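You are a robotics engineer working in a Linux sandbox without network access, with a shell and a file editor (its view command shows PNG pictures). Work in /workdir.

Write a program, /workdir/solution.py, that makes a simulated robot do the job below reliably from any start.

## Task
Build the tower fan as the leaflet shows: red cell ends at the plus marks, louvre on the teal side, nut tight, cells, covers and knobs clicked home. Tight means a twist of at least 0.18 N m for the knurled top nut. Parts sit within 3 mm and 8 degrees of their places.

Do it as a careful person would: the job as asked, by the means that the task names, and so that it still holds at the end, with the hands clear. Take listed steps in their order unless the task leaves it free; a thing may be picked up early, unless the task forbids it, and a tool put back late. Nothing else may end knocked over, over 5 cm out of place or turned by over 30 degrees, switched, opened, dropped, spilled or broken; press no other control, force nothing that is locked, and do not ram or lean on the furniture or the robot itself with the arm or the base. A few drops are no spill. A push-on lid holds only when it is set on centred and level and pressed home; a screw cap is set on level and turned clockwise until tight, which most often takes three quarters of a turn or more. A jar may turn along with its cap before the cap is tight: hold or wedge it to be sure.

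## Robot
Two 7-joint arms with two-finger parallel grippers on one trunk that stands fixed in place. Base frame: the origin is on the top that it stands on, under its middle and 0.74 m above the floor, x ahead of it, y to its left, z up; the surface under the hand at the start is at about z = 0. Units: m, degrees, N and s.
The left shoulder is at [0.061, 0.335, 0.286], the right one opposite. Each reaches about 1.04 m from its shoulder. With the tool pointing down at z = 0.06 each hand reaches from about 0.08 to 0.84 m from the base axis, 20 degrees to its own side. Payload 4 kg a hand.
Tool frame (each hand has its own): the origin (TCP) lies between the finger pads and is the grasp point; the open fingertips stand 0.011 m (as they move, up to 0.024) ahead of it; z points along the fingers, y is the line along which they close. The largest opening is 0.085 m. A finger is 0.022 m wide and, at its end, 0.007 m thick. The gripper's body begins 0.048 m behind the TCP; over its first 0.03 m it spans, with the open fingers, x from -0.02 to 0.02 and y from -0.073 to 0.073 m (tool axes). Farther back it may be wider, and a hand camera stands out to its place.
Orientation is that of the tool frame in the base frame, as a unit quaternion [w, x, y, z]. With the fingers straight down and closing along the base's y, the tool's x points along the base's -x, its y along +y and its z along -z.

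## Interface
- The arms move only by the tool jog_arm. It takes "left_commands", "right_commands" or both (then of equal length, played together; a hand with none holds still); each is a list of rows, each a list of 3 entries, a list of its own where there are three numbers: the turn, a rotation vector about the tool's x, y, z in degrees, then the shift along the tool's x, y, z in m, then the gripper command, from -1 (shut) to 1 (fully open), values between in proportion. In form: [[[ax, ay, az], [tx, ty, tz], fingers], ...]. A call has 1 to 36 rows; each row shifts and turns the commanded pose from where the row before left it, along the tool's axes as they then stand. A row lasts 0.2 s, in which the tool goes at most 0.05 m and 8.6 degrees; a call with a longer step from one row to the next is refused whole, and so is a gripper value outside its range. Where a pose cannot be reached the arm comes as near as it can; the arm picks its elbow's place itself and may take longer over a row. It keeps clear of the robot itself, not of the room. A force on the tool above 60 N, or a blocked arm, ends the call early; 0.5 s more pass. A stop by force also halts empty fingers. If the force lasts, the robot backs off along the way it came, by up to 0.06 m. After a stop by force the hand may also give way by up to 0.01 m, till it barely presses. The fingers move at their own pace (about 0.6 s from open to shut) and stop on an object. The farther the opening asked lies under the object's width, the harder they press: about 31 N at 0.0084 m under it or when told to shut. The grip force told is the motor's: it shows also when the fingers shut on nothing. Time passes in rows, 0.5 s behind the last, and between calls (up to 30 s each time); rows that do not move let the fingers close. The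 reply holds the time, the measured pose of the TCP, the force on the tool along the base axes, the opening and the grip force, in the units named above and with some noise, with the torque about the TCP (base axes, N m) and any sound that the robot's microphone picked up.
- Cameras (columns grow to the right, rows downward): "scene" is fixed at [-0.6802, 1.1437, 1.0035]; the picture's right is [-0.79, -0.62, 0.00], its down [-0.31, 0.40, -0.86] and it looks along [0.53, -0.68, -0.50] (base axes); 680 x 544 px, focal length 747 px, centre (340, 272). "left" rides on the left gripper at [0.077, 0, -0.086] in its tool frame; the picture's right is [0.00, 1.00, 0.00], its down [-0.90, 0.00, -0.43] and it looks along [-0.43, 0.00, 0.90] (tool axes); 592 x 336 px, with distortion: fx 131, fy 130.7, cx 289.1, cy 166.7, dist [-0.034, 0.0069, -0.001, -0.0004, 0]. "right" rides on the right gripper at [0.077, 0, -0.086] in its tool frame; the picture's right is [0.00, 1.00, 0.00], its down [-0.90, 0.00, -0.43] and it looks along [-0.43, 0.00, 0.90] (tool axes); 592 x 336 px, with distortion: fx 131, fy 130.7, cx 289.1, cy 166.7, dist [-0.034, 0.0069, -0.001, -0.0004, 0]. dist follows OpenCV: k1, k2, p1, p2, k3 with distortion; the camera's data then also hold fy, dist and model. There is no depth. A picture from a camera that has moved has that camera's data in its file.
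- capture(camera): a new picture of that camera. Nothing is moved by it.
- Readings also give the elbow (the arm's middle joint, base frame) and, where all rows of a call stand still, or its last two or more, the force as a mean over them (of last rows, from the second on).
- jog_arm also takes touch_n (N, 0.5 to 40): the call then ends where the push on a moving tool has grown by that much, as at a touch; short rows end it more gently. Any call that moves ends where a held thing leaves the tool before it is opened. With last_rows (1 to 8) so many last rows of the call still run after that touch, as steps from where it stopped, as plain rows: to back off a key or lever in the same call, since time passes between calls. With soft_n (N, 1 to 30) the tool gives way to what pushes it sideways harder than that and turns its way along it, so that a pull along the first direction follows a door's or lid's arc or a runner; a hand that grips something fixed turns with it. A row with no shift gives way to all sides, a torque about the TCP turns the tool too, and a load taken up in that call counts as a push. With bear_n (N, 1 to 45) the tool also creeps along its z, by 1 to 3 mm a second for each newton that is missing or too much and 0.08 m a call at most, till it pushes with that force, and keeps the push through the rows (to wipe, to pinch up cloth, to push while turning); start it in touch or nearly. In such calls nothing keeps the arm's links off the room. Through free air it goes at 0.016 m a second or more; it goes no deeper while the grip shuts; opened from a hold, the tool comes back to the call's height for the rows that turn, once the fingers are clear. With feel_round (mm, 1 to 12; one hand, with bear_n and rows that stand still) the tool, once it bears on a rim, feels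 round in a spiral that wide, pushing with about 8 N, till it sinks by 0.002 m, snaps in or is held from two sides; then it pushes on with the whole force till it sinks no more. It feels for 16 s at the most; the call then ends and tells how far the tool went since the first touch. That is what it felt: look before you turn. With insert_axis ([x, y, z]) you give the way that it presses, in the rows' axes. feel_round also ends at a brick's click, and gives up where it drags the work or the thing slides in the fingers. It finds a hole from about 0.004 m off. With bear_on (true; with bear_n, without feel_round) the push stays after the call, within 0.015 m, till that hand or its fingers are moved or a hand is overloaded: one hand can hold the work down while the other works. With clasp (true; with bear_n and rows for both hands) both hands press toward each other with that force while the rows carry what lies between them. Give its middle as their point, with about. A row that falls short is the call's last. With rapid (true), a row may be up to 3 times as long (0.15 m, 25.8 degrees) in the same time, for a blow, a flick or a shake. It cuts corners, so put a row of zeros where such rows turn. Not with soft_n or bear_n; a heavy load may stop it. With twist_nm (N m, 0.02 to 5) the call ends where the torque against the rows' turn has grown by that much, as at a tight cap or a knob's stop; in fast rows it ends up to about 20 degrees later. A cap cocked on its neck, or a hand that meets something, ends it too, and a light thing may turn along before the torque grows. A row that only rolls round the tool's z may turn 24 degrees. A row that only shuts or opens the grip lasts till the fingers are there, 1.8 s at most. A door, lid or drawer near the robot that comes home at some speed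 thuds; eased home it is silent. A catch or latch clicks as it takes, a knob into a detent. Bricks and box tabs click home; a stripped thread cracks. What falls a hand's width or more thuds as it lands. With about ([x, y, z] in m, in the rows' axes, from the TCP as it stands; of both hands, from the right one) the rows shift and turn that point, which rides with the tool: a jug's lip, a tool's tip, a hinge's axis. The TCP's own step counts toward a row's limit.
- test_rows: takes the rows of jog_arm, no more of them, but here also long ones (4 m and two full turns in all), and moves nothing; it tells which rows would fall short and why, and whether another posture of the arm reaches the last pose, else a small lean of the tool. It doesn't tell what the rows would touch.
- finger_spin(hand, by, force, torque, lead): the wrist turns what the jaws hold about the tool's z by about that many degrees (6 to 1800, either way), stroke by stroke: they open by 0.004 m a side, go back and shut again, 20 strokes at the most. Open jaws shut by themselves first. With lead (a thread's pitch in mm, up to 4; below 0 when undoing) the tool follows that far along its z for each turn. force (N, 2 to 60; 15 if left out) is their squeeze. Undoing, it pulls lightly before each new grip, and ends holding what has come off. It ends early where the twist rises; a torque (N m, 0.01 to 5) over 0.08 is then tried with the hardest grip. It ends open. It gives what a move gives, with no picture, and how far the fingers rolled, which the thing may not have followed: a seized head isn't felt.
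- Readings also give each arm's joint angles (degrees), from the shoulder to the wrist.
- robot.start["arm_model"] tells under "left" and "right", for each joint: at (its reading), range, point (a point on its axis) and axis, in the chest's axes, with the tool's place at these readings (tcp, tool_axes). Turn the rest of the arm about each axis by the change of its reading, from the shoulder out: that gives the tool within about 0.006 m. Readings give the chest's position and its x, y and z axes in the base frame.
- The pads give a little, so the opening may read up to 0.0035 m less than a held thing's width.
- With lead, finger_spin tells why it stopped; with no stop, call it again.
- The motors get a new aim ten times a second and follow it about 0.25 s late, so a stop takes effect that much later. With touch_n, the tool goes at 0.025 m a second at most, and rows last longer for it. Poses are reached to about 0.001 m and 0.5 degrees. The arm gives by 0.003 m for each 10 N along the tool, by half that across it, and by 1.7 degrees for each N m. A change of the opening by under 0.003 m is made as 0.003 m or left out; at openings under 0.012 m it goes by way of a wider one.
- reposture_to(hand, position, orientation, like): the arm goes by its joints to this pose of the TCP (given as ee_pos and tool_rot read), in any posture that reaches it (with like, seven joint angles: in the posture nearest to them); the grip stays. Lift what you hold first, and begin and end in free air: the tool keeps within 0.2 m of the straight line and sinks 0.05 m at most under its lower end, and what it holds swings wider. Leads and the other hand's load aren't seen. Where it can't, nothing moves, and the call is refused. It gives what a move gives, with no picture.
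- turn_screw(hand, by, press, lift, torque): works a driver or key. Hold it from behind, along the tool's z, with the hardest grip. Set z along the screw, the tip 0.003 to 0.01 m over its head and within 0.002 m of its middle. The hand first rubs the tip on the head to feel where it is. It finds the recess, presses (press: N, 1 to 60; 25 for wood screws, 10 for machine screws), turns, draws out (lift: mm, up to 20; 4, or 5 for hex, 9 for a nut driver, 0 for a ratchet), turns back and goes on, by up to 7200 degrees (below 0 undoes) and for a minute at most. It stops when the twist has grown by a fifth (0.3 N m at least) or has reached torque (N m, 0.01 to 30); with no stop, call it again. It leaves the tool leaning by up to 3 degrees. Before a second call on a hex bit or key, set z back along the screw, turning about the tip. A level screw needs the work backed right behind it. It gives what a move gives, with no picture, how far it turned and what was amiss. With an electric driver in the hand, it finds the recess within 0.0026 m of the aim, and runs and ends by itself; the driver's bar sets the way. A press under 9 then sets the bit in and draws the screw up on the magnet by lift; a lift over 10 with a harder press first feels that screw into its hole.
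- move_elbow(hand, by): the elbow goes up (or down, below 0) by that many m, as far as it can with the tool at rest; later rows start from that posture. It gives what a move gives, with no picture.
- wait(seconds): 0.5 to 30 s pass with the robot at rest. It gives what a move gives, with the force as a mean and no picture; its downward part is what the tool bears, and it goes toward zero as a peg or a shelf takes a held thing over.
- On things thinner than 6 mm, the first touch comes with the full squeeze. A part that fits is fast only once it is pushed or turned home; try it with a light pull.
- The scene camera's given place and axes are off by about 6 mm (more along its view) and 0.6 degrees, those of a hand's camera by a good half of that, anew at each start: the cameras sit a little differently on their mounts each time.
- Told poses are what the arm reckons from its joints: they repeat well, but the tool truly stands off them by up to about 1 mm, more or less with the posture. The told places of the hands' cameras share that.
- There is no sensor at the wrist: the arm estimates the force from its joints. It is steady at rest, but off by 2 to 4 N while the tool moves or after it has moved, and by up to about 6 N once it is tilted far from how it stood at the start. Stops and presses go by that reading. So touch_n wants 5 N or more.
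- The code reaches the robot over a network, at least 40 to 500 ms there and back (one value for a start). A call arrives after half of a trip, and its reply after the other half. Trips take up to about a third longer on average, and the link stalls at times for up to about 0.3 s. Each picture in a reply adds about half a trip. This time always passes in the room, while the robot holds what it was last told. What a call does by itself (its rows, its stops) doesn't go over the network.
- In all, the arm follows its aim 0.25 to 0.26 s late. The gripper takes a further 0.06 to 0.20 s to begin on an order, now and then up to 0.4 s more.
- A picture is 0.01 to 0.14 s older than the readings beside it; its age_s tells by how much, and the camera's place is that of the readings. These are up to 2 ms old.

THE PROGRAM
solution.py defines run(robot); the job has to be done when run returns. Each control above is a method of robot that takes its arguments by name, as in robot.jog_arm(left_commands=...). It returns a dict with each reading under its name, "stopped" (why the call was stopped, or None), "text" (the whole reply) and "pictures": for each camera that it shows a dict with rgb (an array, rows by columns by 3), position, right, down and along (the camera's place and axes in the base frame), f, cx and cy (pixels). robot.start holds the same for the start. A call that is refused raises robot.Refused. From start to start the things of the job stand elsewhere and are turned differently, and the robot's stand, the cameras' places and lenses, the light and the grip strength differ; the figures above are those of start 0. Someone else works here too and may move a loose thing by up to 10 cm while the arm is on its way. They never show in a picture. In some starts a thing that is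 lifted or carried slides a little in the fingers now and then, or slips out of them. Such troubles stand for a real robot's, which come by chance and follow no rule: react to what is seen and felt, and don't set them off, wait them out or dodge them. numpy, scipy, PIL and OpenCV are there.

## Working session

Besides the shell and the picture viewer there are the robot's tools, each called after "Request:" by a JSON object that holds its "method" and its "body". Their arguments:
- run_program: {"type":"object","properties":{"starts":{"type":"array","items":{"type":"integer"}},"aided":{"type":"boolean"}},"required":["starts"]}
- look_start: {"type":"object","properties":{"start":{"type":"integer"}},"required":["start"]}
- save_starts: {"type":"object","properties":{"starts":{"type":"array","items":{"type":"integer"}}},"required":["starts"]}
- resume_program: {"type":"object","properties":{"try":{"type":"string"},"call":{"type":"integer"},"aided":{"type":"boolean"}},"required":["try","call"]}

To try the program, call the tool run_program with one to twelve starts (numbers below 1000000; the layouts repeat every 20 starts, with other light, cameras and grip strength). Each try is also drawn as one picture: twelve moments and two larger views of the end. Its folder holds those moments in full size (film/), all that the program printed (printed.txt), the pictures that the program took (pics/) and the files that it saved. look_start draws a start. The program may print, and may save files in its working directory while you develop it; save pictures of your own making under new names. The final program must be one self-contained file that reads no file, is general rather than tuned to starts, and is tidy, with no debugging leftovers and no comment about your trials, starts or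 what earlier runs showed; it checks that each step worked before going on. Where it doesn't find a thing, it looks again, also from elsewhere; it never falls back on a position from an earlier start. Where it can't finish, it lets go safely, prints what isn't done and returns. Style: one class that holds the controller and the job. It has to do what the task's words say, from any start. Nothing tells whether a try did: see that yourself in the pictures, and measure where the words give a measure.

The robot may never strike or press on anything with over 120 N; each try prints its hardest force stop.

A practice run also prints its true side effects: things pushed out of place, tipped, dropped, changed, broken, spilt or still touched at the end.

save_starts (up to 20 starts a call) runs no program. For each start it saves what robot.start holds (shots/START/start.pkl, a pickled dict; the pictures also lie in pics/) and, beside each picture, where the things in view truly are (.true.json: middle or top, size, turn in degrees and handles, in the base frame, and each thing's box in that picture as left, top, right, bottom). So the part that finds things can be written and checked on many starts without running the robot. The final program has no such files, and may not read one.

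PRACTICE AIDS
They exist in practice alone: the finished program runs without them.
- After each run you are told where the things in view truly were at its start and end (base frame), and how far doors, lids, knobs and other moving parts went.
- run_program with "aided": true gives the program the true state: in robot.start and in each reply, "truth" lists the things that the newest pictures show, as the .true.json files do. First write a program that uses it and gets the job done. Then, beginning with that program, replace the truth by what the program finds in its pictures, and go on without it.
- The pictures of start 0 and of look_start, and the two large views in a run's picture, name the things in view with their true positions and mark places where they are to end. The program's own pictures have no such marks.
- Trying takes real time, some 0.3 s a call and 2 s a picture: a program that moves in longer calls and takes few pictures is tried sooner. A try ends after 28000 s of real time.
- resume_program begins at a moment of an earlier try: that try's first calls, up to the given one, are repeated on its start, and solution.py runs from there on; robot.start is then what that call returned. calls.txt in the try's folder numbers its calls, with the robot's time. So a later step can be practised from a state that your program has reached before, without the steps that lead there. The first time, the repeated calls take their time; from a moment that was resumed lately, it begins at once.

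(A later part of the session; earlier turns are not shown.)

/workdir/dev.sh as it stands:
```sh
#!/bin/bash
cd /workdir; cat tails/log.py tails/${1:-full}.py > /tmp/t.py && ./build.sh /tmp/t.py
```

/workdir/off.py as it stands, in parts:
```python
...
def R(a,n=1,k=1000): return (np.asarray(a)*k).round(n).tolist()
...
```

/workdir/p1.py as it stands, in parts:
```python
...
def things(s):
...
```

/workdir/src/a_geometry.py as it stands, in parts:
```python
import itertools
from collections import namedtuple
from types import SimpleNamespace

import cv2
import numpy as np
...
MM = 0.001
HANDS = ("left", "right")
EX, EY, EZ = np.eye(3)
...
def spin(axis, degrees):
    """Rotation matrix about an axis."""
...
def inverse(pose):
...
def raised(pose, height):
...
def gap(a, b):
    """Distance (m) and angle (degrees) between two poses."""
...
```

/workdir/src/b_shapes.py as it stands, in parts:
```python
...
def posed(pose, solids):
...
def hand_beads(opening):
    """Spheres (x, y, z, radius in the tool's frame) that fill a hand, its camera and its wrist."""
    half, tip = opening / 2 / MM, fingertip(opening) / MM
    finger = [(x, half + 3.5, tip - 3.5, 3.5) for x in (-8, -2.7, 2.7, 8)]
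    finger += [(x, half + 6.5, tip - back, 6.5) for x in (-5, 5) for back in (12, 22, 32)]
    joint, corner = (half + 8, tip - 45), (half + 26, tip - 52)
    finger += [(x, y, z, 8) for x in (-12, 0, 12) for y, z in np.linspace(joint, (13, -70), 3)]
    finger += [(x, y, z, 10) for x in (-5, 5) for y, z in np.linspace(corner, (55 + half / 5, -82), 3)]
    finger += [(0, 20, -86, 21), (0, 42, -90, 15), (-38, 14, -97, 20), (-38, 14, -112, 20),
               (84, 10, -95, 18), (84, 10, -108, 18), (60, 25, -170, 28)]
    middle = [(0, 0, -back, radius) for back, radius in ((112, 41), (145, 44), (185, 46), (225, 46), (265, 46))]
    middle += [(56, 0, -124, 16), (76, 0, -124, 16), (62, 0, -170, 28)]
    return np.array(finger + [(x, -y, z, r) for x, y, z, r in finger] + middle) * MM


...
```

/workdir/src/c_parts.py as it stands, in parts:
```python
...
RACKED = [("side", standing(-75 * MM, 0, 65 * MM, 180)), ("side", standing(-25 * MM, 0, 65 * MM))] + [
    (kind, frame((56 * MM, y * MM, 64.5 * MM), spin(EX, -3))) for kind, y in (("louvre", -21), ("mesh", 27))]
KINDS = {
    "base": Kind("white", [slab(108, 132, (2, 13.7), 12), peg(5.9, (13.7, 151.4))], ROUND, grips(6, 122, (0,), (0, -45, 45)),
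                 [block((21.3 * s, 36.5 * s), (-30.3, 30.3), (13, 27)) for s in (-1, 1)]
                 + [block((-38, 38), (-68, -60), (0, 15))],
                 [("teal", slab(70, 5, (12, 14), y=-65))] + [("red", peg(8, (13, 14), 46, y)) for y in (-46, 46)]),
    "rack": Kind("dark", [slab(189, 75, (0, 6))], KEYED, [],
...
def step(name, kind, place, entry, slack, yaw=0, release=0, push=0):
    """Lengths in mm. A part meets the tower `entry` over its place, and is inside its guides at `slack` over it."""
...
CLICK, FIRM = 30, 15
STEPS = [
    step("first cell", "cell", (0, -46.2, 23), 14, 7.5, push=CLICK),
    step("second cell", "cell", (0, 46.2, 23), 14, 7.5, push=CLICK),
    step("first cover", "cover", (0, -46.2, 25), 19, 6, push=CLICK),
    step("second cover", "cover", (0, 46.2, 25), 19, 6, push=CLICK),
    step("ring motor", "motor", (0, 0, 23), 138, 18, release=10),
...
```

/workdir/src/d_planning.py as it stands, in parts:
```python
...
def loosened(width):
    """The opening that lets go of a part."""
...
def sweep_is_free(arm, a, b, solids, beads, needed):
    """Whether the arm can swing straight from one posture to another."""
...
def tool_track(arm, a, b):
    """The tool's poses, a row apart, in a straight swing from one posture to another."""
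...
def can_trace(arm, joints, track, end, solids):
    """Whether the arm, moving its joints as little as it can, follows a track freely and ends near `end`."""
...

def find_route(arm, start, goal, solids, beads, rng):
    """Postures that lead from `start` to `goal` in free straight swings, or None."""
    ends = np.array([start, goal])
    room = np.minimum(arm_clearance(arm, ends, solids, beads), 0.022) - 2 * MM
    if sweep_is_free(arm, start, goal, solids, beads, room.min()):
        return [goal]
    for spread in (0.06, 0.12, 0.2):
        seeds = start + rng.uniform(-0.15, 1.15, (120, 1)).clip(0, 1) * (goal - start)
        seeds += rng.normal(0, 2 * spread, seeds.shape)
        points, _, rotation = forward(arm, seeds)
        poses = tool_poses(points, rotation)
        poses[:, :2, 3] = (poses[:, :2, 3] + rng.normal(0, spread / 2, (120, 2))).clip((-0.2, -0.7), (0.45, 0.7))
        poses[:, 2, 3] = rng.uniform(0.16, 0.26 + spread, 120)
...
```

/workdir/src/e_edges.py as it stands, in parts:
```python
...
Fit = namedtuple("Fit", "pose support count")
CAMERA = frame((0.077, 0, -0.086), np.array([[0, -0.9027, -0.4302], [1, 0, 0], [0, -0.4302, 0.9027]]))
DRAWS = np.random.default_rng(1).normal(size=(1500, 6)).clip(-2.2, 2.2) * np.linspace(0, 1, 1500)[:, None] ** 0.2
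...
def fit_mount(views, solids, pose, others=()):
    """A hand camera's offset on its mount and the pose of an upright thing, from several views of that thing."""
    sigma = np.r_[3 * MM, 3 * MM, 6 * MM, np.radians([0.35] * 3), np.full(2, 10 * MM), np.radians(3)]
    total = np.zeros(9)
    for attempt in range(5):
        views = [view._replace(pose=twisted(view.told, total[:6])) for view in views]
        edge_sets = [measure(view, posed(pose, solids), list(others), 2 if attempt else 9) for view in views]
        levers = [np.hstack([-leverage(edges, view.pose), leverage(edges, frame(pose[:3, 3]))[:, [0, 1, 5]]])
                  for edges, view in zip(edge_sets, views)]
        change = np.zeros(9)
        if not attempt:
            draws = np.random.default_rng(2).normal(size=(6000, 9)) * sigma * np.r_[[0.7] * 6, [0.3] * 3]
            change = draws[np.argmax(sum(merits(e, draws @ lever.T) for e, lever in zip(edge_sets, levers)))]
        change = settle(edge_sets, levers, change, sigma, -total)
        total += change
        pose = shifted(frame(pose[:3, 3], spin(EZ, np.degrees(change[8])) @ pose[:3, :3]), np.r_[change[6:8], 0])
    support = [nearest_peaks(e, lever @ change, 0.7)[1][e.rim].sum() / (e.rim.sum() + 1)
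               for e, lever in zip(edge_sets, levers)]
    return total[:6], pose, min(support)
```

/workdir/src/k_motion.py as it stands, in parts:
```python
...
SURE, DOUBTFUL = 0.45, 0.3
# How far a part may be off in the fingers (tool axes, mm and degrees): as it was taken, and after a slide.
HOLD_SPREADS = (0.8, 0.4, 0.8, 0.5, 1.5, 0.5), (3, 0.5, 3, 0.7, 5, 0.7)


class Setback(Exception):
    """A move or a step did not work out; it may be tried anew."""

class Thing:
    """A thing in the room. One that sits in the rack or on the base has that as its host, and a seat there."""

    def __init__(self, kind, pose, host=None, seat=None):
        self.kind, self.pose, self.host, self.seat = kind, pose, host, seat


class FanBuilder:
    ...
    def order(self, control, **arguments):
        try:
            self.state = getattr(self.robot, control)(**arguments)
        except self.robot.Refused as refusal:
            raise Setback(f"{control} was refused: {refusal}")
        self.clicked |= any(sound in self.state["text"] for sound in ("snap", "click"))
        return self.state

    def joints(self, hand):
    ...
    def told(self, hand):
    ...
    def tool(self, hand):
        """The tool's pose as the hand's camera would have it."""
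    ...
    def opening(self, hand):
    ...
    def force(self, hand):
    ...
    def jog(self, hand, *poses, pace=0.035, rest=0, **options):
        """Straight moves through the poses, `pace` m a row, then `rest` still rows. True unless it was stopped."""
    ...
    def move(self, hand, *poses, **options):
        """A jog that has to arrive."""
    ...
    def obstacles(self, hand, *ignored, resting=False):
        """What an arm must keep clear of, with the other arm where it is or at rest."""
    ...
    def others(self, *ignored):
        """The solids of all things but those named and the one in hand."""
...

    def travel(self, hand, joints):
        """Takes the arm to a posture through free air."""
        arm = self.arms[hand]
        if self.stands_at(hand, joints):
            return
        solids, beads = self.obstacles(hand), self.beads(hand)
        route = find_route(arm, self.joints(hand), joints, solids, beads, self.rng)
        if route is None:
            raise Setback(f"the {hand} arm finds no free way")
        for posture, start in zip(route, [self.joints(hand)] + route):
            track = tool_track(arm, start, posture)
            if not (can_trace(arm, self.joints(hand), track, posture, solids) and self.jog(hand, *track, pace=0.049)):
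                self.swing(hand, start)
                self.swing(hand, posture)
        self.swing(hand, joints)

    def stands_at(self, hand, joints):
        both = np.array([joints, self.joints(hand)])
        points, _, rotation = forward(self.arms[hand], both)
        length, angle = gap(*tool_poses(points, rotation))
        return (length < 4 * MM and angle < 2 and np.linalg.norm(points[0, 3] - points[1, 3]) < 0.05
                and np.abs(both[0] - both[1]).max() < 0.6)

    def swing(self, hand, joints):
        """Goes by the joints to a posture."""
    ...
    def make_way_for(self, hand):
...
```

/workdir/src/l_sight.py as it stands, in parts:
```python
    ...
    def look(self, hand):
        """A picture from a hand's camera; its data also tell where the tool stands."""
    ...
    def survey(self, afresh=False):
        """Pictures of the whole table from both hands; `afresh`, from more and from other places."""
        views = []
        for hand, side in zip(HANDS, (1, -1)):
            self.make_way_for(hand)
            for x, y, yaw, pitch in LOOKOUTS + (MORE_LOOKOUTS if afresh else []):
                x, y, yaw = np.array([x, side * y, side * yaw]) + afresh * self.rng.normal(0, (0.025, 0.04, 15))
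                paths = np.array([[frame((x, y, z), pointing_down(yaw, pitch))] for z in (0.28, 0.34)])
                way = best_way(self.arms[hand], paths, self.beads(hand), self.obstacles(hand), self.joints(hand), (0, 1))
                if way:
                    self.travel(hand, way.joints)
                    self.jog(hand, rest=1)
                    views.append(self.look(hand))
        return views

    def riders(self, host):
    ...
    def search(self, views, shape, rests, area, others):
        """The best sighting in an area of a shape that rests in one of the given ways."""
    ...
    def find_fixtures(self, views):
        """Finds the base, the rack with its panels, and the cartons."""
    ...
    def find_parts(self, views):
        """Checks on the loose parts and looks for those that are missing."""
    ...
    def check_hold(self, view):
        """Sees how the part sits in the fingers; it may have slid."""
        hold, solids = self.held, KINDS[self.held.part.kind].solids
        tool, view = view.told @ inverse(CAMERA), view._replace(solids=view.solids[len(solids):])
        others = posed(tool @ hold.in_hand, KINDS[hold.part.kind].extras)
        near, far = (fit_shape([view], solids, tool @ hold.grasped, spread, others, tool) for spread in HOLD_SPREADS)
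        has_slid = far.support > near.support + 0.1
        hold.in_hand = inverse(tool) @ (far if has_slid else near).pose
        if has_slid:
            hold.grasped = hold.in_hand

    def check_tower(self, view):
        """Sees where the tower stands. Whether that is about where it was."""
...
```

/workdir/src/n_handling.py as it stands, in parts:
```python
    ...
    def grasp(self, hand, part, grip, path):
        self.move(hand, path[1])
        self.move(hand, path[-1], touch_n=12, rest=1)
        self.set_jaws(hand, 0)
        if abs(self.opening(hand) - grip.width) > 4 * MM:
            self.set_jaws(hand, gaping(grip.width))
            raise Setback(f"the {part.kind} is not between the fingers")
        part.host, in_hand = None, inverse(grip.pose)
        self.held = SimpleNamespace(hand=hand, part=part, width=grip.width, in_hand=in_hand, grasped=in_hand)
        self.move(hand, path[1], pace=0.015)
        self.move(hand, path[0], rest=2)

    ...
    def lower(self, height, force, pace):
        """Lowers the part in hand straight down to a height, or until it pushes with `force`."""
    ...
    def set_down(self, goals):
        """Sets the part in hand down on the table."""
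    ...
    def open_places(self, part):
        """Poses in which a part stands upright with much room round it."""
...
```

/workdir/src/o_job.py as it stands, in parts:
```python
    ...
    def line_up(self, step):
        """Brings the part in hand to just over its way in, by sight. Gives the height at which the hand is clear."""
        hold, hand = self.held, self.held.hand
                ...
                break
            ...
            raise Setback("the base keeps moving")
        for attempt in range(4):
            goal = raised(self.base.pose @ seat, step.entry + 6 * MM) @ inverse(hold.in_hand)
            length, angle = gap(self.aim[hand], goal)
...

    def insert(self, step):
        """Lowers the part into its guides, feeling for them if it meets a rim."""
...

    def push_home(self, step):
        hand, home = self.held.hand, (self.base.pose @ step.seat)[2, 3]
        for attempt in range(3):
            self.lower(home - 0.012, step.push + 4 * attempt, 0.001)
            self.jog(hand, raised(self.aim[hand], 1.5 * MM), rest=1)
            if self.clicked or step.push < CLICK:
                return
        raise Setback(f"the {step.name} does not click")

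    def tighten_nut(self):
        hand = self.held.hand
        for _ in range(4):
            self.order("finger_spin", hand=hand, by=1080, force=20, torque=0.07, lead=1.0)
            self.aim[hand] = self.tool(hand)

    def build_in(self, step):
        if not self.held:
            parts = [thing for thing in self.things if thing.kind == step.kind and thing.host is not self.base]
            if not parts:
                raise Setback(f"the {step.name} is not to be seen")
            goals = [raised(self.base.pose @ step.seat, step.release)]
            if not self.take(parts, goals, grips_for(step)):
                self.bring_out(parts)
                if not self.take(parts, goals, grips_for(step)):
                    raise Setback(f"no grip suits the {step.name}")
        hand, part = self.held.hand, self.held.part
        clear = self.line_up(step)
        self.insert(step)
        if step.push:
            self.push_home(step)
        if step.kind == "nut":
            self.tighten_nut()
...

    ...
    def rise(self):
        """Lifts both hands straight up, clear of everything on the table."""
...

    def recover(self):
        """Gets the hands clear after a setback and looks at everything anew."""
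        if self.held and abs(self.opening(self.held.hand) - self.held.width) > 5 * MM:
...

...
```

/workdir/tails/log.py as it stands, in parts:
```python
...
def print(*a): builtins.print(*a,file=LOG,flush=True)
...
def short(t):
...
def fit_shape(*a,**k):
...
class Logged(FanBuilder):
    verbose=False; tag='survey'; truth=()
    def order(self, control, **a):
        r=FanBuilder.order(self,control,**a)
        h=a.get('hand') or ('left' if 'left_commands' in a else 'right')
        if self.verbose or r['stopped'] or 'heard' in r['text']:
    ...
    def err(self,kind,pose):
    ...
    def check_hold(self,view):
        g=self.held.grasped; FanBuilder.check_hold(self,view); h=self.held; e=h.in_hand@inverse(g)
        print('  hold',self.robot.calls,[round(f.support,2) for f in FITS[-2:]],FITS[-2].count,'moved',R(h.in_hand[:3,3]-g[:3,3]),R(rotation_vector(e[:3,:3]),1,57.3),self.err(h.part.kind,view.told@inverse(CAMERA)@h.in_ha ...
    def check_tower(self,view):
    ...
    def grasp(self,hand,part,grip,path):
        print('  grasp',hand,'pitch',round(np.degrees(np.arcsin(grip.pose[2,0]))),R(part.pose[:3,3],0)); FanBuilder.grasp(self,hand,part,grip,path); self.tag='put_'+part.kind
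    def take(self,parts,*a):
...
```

View /workdir/v/a.png

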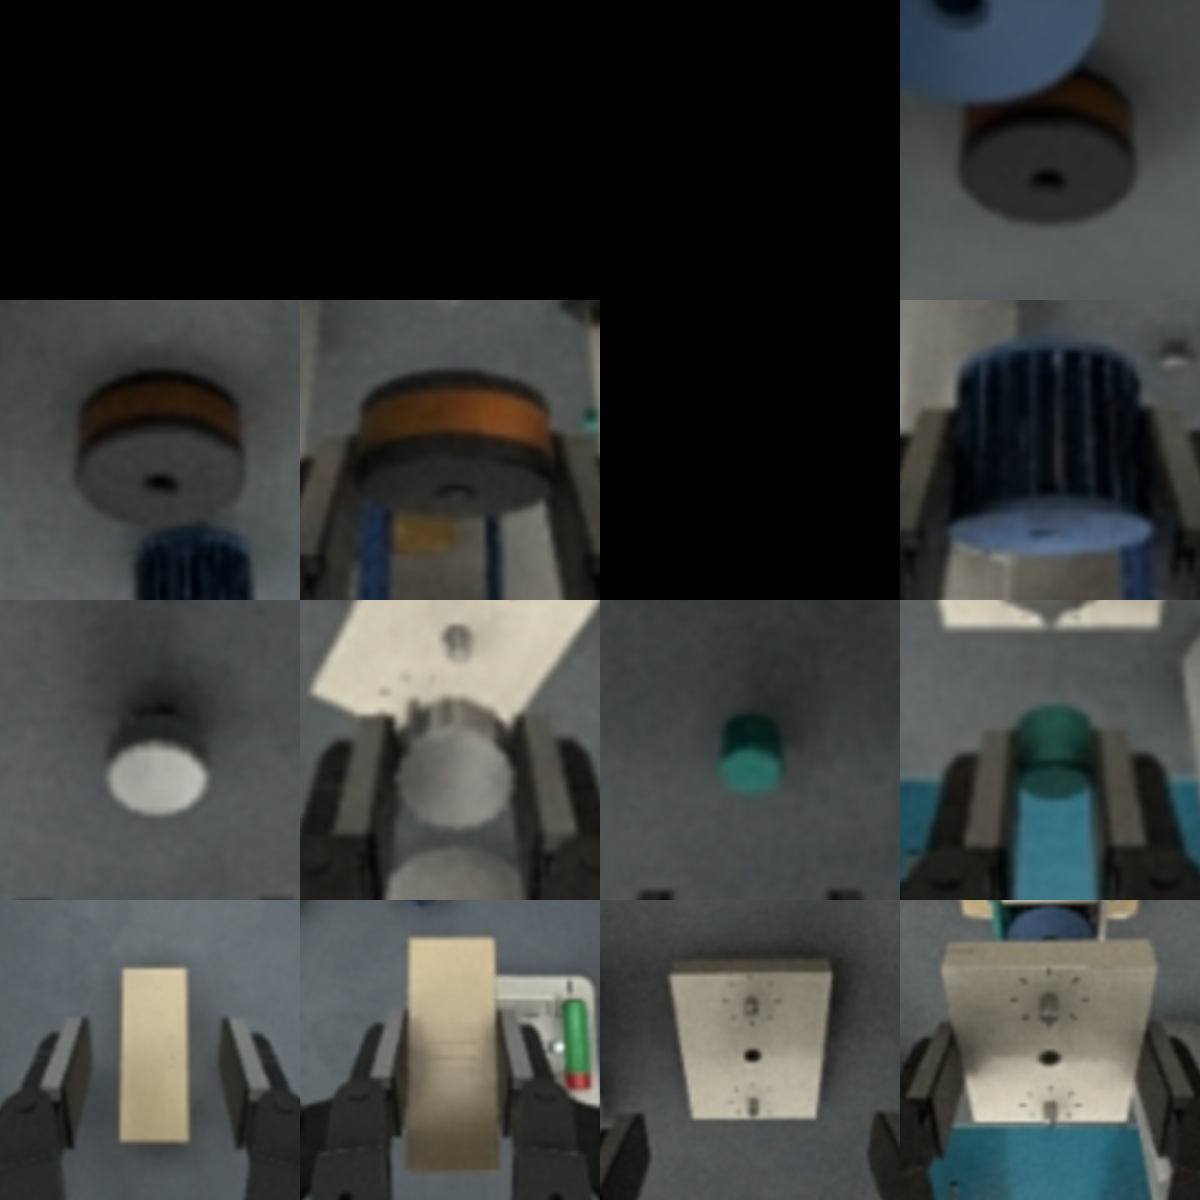

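```bash
cd /workdir && cp -r src src_v1 && python - <<'EOF'
import re
def sub(f,a,b,n=1):
    s=open('src/'+f).read(); assert s.count(a)>=1,(f,a); open('src/'+f,'w').write(s.replace(a,b,n))
sub('b_shapes.py',"""    finger += [(0, 20, -86, 21),""","""    finger += [(x, y, -58, 10) for x in (-10, 0, 10) for y in (5, 15)]
    finger += [(0, 20, -86, 21),""")
sub('e_edges.py',"np.array([[0, -0.9027, -0.4302], [1, 0, 0], [0, -0.4302, 0.9027]]))","spin(EY, -25.48) @ spin(EZ, 90))")
sub('e_edges.py',"return total[:6], pose, min(support)","return total[:6], pose, sorted(support)[1]")
sub('d_planning.py','''def find_route(arm, start, goal, solids, beads, rng):
    """Postures that lead from `start` to `goal` in free straight swings, or None."""''','''def find_route(arm, start, goal, solids, beads, rng, direct):
    """Postures that lead from `start` to `goal` in free straight swings (in one only if `direct`), or None."""''')
sub('d_planning.py',"    if sweep_is_free(arm, start, goal,","    if direct and sweep_is_free(arm, start, goal,")
sub('k_motion.py','''# How far a part may be off in the fingers (tool axes, mm and degrees): as it was taken, and after a slide.
HOLD_SPREADS = (0.8, 0.4, 0.8, 0.5, 1.5, 0.5), (3, 0.5, 3, 0.7, 5, 0.7)
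''','''# How far a part may be off in the fingers (tool axes, mm and degrees): off the table, out of the rack, after a slide.
SQUARE_HOLD, LEANING_HOLD, SLID_HOLD = (0.8, 0.4, 0.7, 0.4, 0.4, 0.4), (0.8, 0.4, 0.7, 0.5, 1.5, 0.5), (3, 0.5, 3, 0.5, 5, 0.5)
GIVE = 0.28 * MM  # of the arm, for each newton
NUT_TORQUE, NUT_TORQUE_NEEDED = 0.25, 0.18
''')
sub('k_motion.py','''class Thing:''','''class Refusal(Setback):
    """The robot would not make a move."""


class Thing:''')
sub('k_motion.py','''            raise Setback(f"{control} was refused: {refusal}")
        self.clicked |= any(sound in self.state["text"] for sound in ("snap", "click"))
        return self.state
''','''            raise Refusal(f"{control} was refused: {refusal}")
        self.clicked |= any(sound in self.state["text"] for sound in ("snap", "click"))
        hold = self.held
        if hold and not self.jaws[hold.hand] and (
                "left the tool" in (self.state["stopped"] or "") or self.opening(hold.hand) < hold.width - 6 * MM):
            self.things.remove(hold.part)
            self.held, self.aim[hold.hand] = None, self.tool(hold.hand)
            raise Setback(f"the {hold.part.kind} has left the fingers")
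        return self.state
''')
s=open('src/k_motion.py').read()
a=s.index('    def travel(self'); b=s.index('    def stands_at')
s=s[:a]+'''    def travel(self, hand, joints):
        """Takes the arm to a posture through free air, by another route if the robot refuses one."""
        arm, solids, beads = self.arms[hand], self.obstacles(hand), self.beads(hand)
        for attempt in range(4):
            if self.stands_at(hand, joints):
                return
            route = find_route(arm, self.joints(hand), joints, solids, beads, self.rng, direct=not attempt)
            if route is None:
                break
            with suppress(Refusal):
                for posture, start in zip(route, [self.joints(hand)] + route):
                    track = tool_track(arm, start, posture)
                    if can_trace(arm, self.joints(hand), track, posture, solids):
                        self.jog(hand, *track, pace=0.049)
                    else:
                        self.swing(hand, start)
                    if posture is route[-1] or not self.stands_at(hand, posture):
                        self.swing(hand, posture)
                return
        raise Refusal(f"the {hand} arm finds no free way")

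'''+s[b:]
s=s.replace('''                    if posture is route[-1] or not self.stands_at(hand, posture):
                        self.swing(hand, posture)
''','''                    self.swing(hand, posture)
''')
open('src/k_motion.py','w').write(s)
sub('a_geometry.py','import itertools\nfrom collections import namedtuple\n','import itertools\nimport re\nfrom collections import namedtuple\nfrom contextlib import suppress\n')

sub('l_sight.py','''        """Pictures of the whole table from both hands; `afresh`, from more and from other places."""
        views = []
        for hand, side in zip(HANDS, (1, -1)):
            self.make_way_for(hand)''','''        """Pictures of the whole table from the empty hands; `afresh`, from more and from other places."""
        views = []
        for hand, side in zip(HANDS, (1, -1)):
            if self.held and self.held.hand == hand:
                continue
            self.make_way_for(hand)''')
sub('l_sight.py','''                if way:
                    self.travel(hand, way.joints)
                    self.jog(hand, rest=1)
                    views.append(self.look(hand))
''','''                with suppress(Refusal):
                    if way:
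                        self.travel(hand, way.joints)
                        self.jog(hand, rest=1)
                        views.append(self.look(hand))
''')
sub('l_sight.py','''        others = posed(tool @ hold.in_hand, KINDS[hold.part.kind].extras)
        near, far = (fit_shape([view], solids, tool @ hold.grasped, spread, others, tool) for spread in HOLD_SPREADS)
        has_slid = far.support > near.support + 0.1''','''        others = self.others() + posed(tool @ hold.in_hand, KINDS[hold.part.kind].extras)
        near, far = (fit_shape([view], solids, tool @ hold.grasped, spread, others, tool)
                     for spread in (hold.spread, SLID_HOLD))
        has_slid = far.support > near.support + 0.12''')
sub('n_handling.py','''        part.host, in_hand = None, inverse(grip.pose)
        self.held = SimpleNamespace(hand=hand, part=part, width=grip.width, in_hand=in_hand, grasped=in_hand)
''','''        self.held = SimpleNamespace(hand=hand, part=part, width=self.opening(hand), in_hand=inverse(grip.pose),
                                    grasped=inverse(grip.pose), spread=LEANING_HOLD if part.host else SQUARE_HOLD)
        part.host = None
''')
s=open('src/o_job.py').read()
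a=s.index('        for attempt in range(4):\n            goal = raised(self.base.pose @ seat'); b=s.index('    def insert(self')
s=s[:a]+'''        for margin in (0.012, 0, 0):
            goal = raised(self.base.pose @ seat, step.entry + 6 * MM) @ inverse(hold.in_hand)
            self.move(hand, raised(goal, max(self.aim[hand][2, 3] - goal[2, 3], 0)), raised(goal, margin))
            self.move(hand, goal, touch_n=8, rest=2)
            view = self.look(hand)
            self.check_hold(view)
            if not self.check_tower(view):
                raise Setback("the base has moved")
            goal = raised(self.base.pose @ seat, step.entry + 6 * MM) @ inverse(hold.in_hand)
            length, angle = gap(self.aim[hand], goal)
            if length < 2.5 * MM and angle < 1.5:
                break
        self.move(hand, goal, rest=1)
        return way.poses[0][2, 3]

'''+s[b:]
a=s.index('    def push_home(self'); b=s.index('    def build_in(self')
s=s[:a]+'''    def push_home(self, step):
        """Pushes the part down till it clicks, or firmly if it has no catch."""
        hand, home = self.held.hand, (self.base.pose @ step.seat)[2, 3]
        for extra in (0, 6, 12):
            self.lower(home - 0.016, step.push + extra, 0.001)
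            self.jog(hand, raised(self.aim[hand], max(self.force(hand)[2] - 3, 0) * GIVE), pace=0.003, rest=1)
            if self.clicked or step.push < CLICK:
                return
        raise Setback(f"the {step.name} does not click")

    def twist(self, hand, by, torque):
        """Turns the nut on; gives the twist that it has met and how far the fingers have rolled."""
        text = self.order("finger_spin", hand=hand, by=by, force=20, torque=torque, lead=1.0)["text"]
        self.aim[hand] = self.tool(hand)
        slipping = re.search(r"at about ([\\d.]+) N m", text)
        return torque if "rose to the torque" in text else float(slipping[1]) if slipping else 0.0

    def tighten_nut(self):
        """Runs the nut down its thread, then tightens it till it has twice met the twist."""
        hand = self.held.hand
        self.jaws[hand] = loosened(self.held.width)
        if not any(self.twist(hand, 1080, 0.07) for _ in range(4)):
            raise Setback("the nut does not take")
        twists = []
        for _ in range(6):
            twists.append(self.twist(hand, 120, NUT_TORQUE))
            if sum(twist > NUT_TORQUE_NEEDED + 0.02 for twist in twists) == 2:
                return
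        raise Setback("the nut does not get tight")

'''+s[b:]
a=s.index('    def recover(self')
s=s[:a]+'''    def recover(self, attempt):
        """Gets the hands clear after a setback and, unless it is the first with a part in hand, starts afresh."""
        self.rise()
        if self.held and attempt == 1:
            return
        if self.held and self.held.part.kind not in dict(RACKED):
            self.set_down(self.open_places(self.held.part))
        if self.walls_seen:
            views = self.survey(afresh=True)
            self.find_fixtures(views)
            self.find_parts(views)

    def persist(self, name, action, *arguments):
        """Tries an action until it works, a few times at most."""
        for attempt in range(4):
            try:
                if attempt:
                    self.recover(attempt)
                return action(*arguments)
            except Setback as setback:
                print(f"{name}: {setback}")
        raise Setback(f"{name} failed")

    def build(self):
        todo = list(STEPS)
        try:
            self.rise()
            self.persist("looking round", self.get_bearings)
            self.persist("making room", self.make_room)
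            while todo:
                self.persist(todo[0].name, self.build_in, todo[0])
                todo.pop(0)
        except Setback:
            print("Not done:", ", ".join(step.name for step in todo))
        for hand in HANDS:
            with suppress(Setback):
                self.travel(hand, self.rests[hand])
'''
open('src/o_job.py','w').write(s)
s=open('tails/log.py').read()
s=s.replace("def recover(self):\n        self.verbose=False; print('  RECOVER',self.robot.calls); return FanBuilder.recover(self)","def recover(self,*a):\n        self.verbose=False; print('  RECOVER',self.robot.calls); return FanBuilder.recover(self,*a)")
s=s.replace("""        r=FanBuilder.order(self,control,**a)
        h=""","""        try: r=FanBuilder.order(self,control,**a)
        except Refusal as e: print('  REFUSED',self.robot.calls,control,R(a.get('position',[0]),0),a.get('like') and np.round(a['like']).tolist(),self.held and self.held.part.kind,str(e)[-60:]); raise
        except Setback as e:
            h=a.get('hand') or ('left' if 'left_commands' in a else 'right')
            print('  LOST',self.robot.calls,control,R(self.state[h+'_ee_pos'],0),'after',round(self.state['clock']-self.t_grasp,1),'s',short(self.state['text'])[:70]); raise
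        h=""")
s=s.replace("FanBuilder.grasp(self,hand,part,grip,path); self.tag='put_'+part.kind","self.t_grasp=self.state['clock']; self.nominal=inverse(grip.pose); FanBuilder.grasp(self,hand,part,grip,path); self.tag='put_'+part.kind")
s=s.replace("verbose=False; tag='survey'; truth=()","verbose=False; tag='survey'; truth=(); t_grasp=0; nominal=None")
s=s.replace("self.err(h.part.kind,view.told@inverse(CAMERA)@h.in_hand))","self.err(h.part.kind,view.told@inverse(CAMERA)@h.in_hand),'| nominal',self.nominal is not None and self.err(h.part.kind,view.told@inverse(CAMERA)@self.nominal)[4:])")
open('tails/log.py','w').write(s)
EOF
python -c "
exec(open('/workdir/off.py').read()); print(CAMERA.round(4))"; ./dev.sh
```

```text
[[ 0.     -0.9027 -0.4302  0.077 ]
 [ 1.      0.      0.      0.    ]
 [ 0.     -0.4302  0.9027 -0.086 ]
 [ 0.      0.      0.      1.    ]]
```

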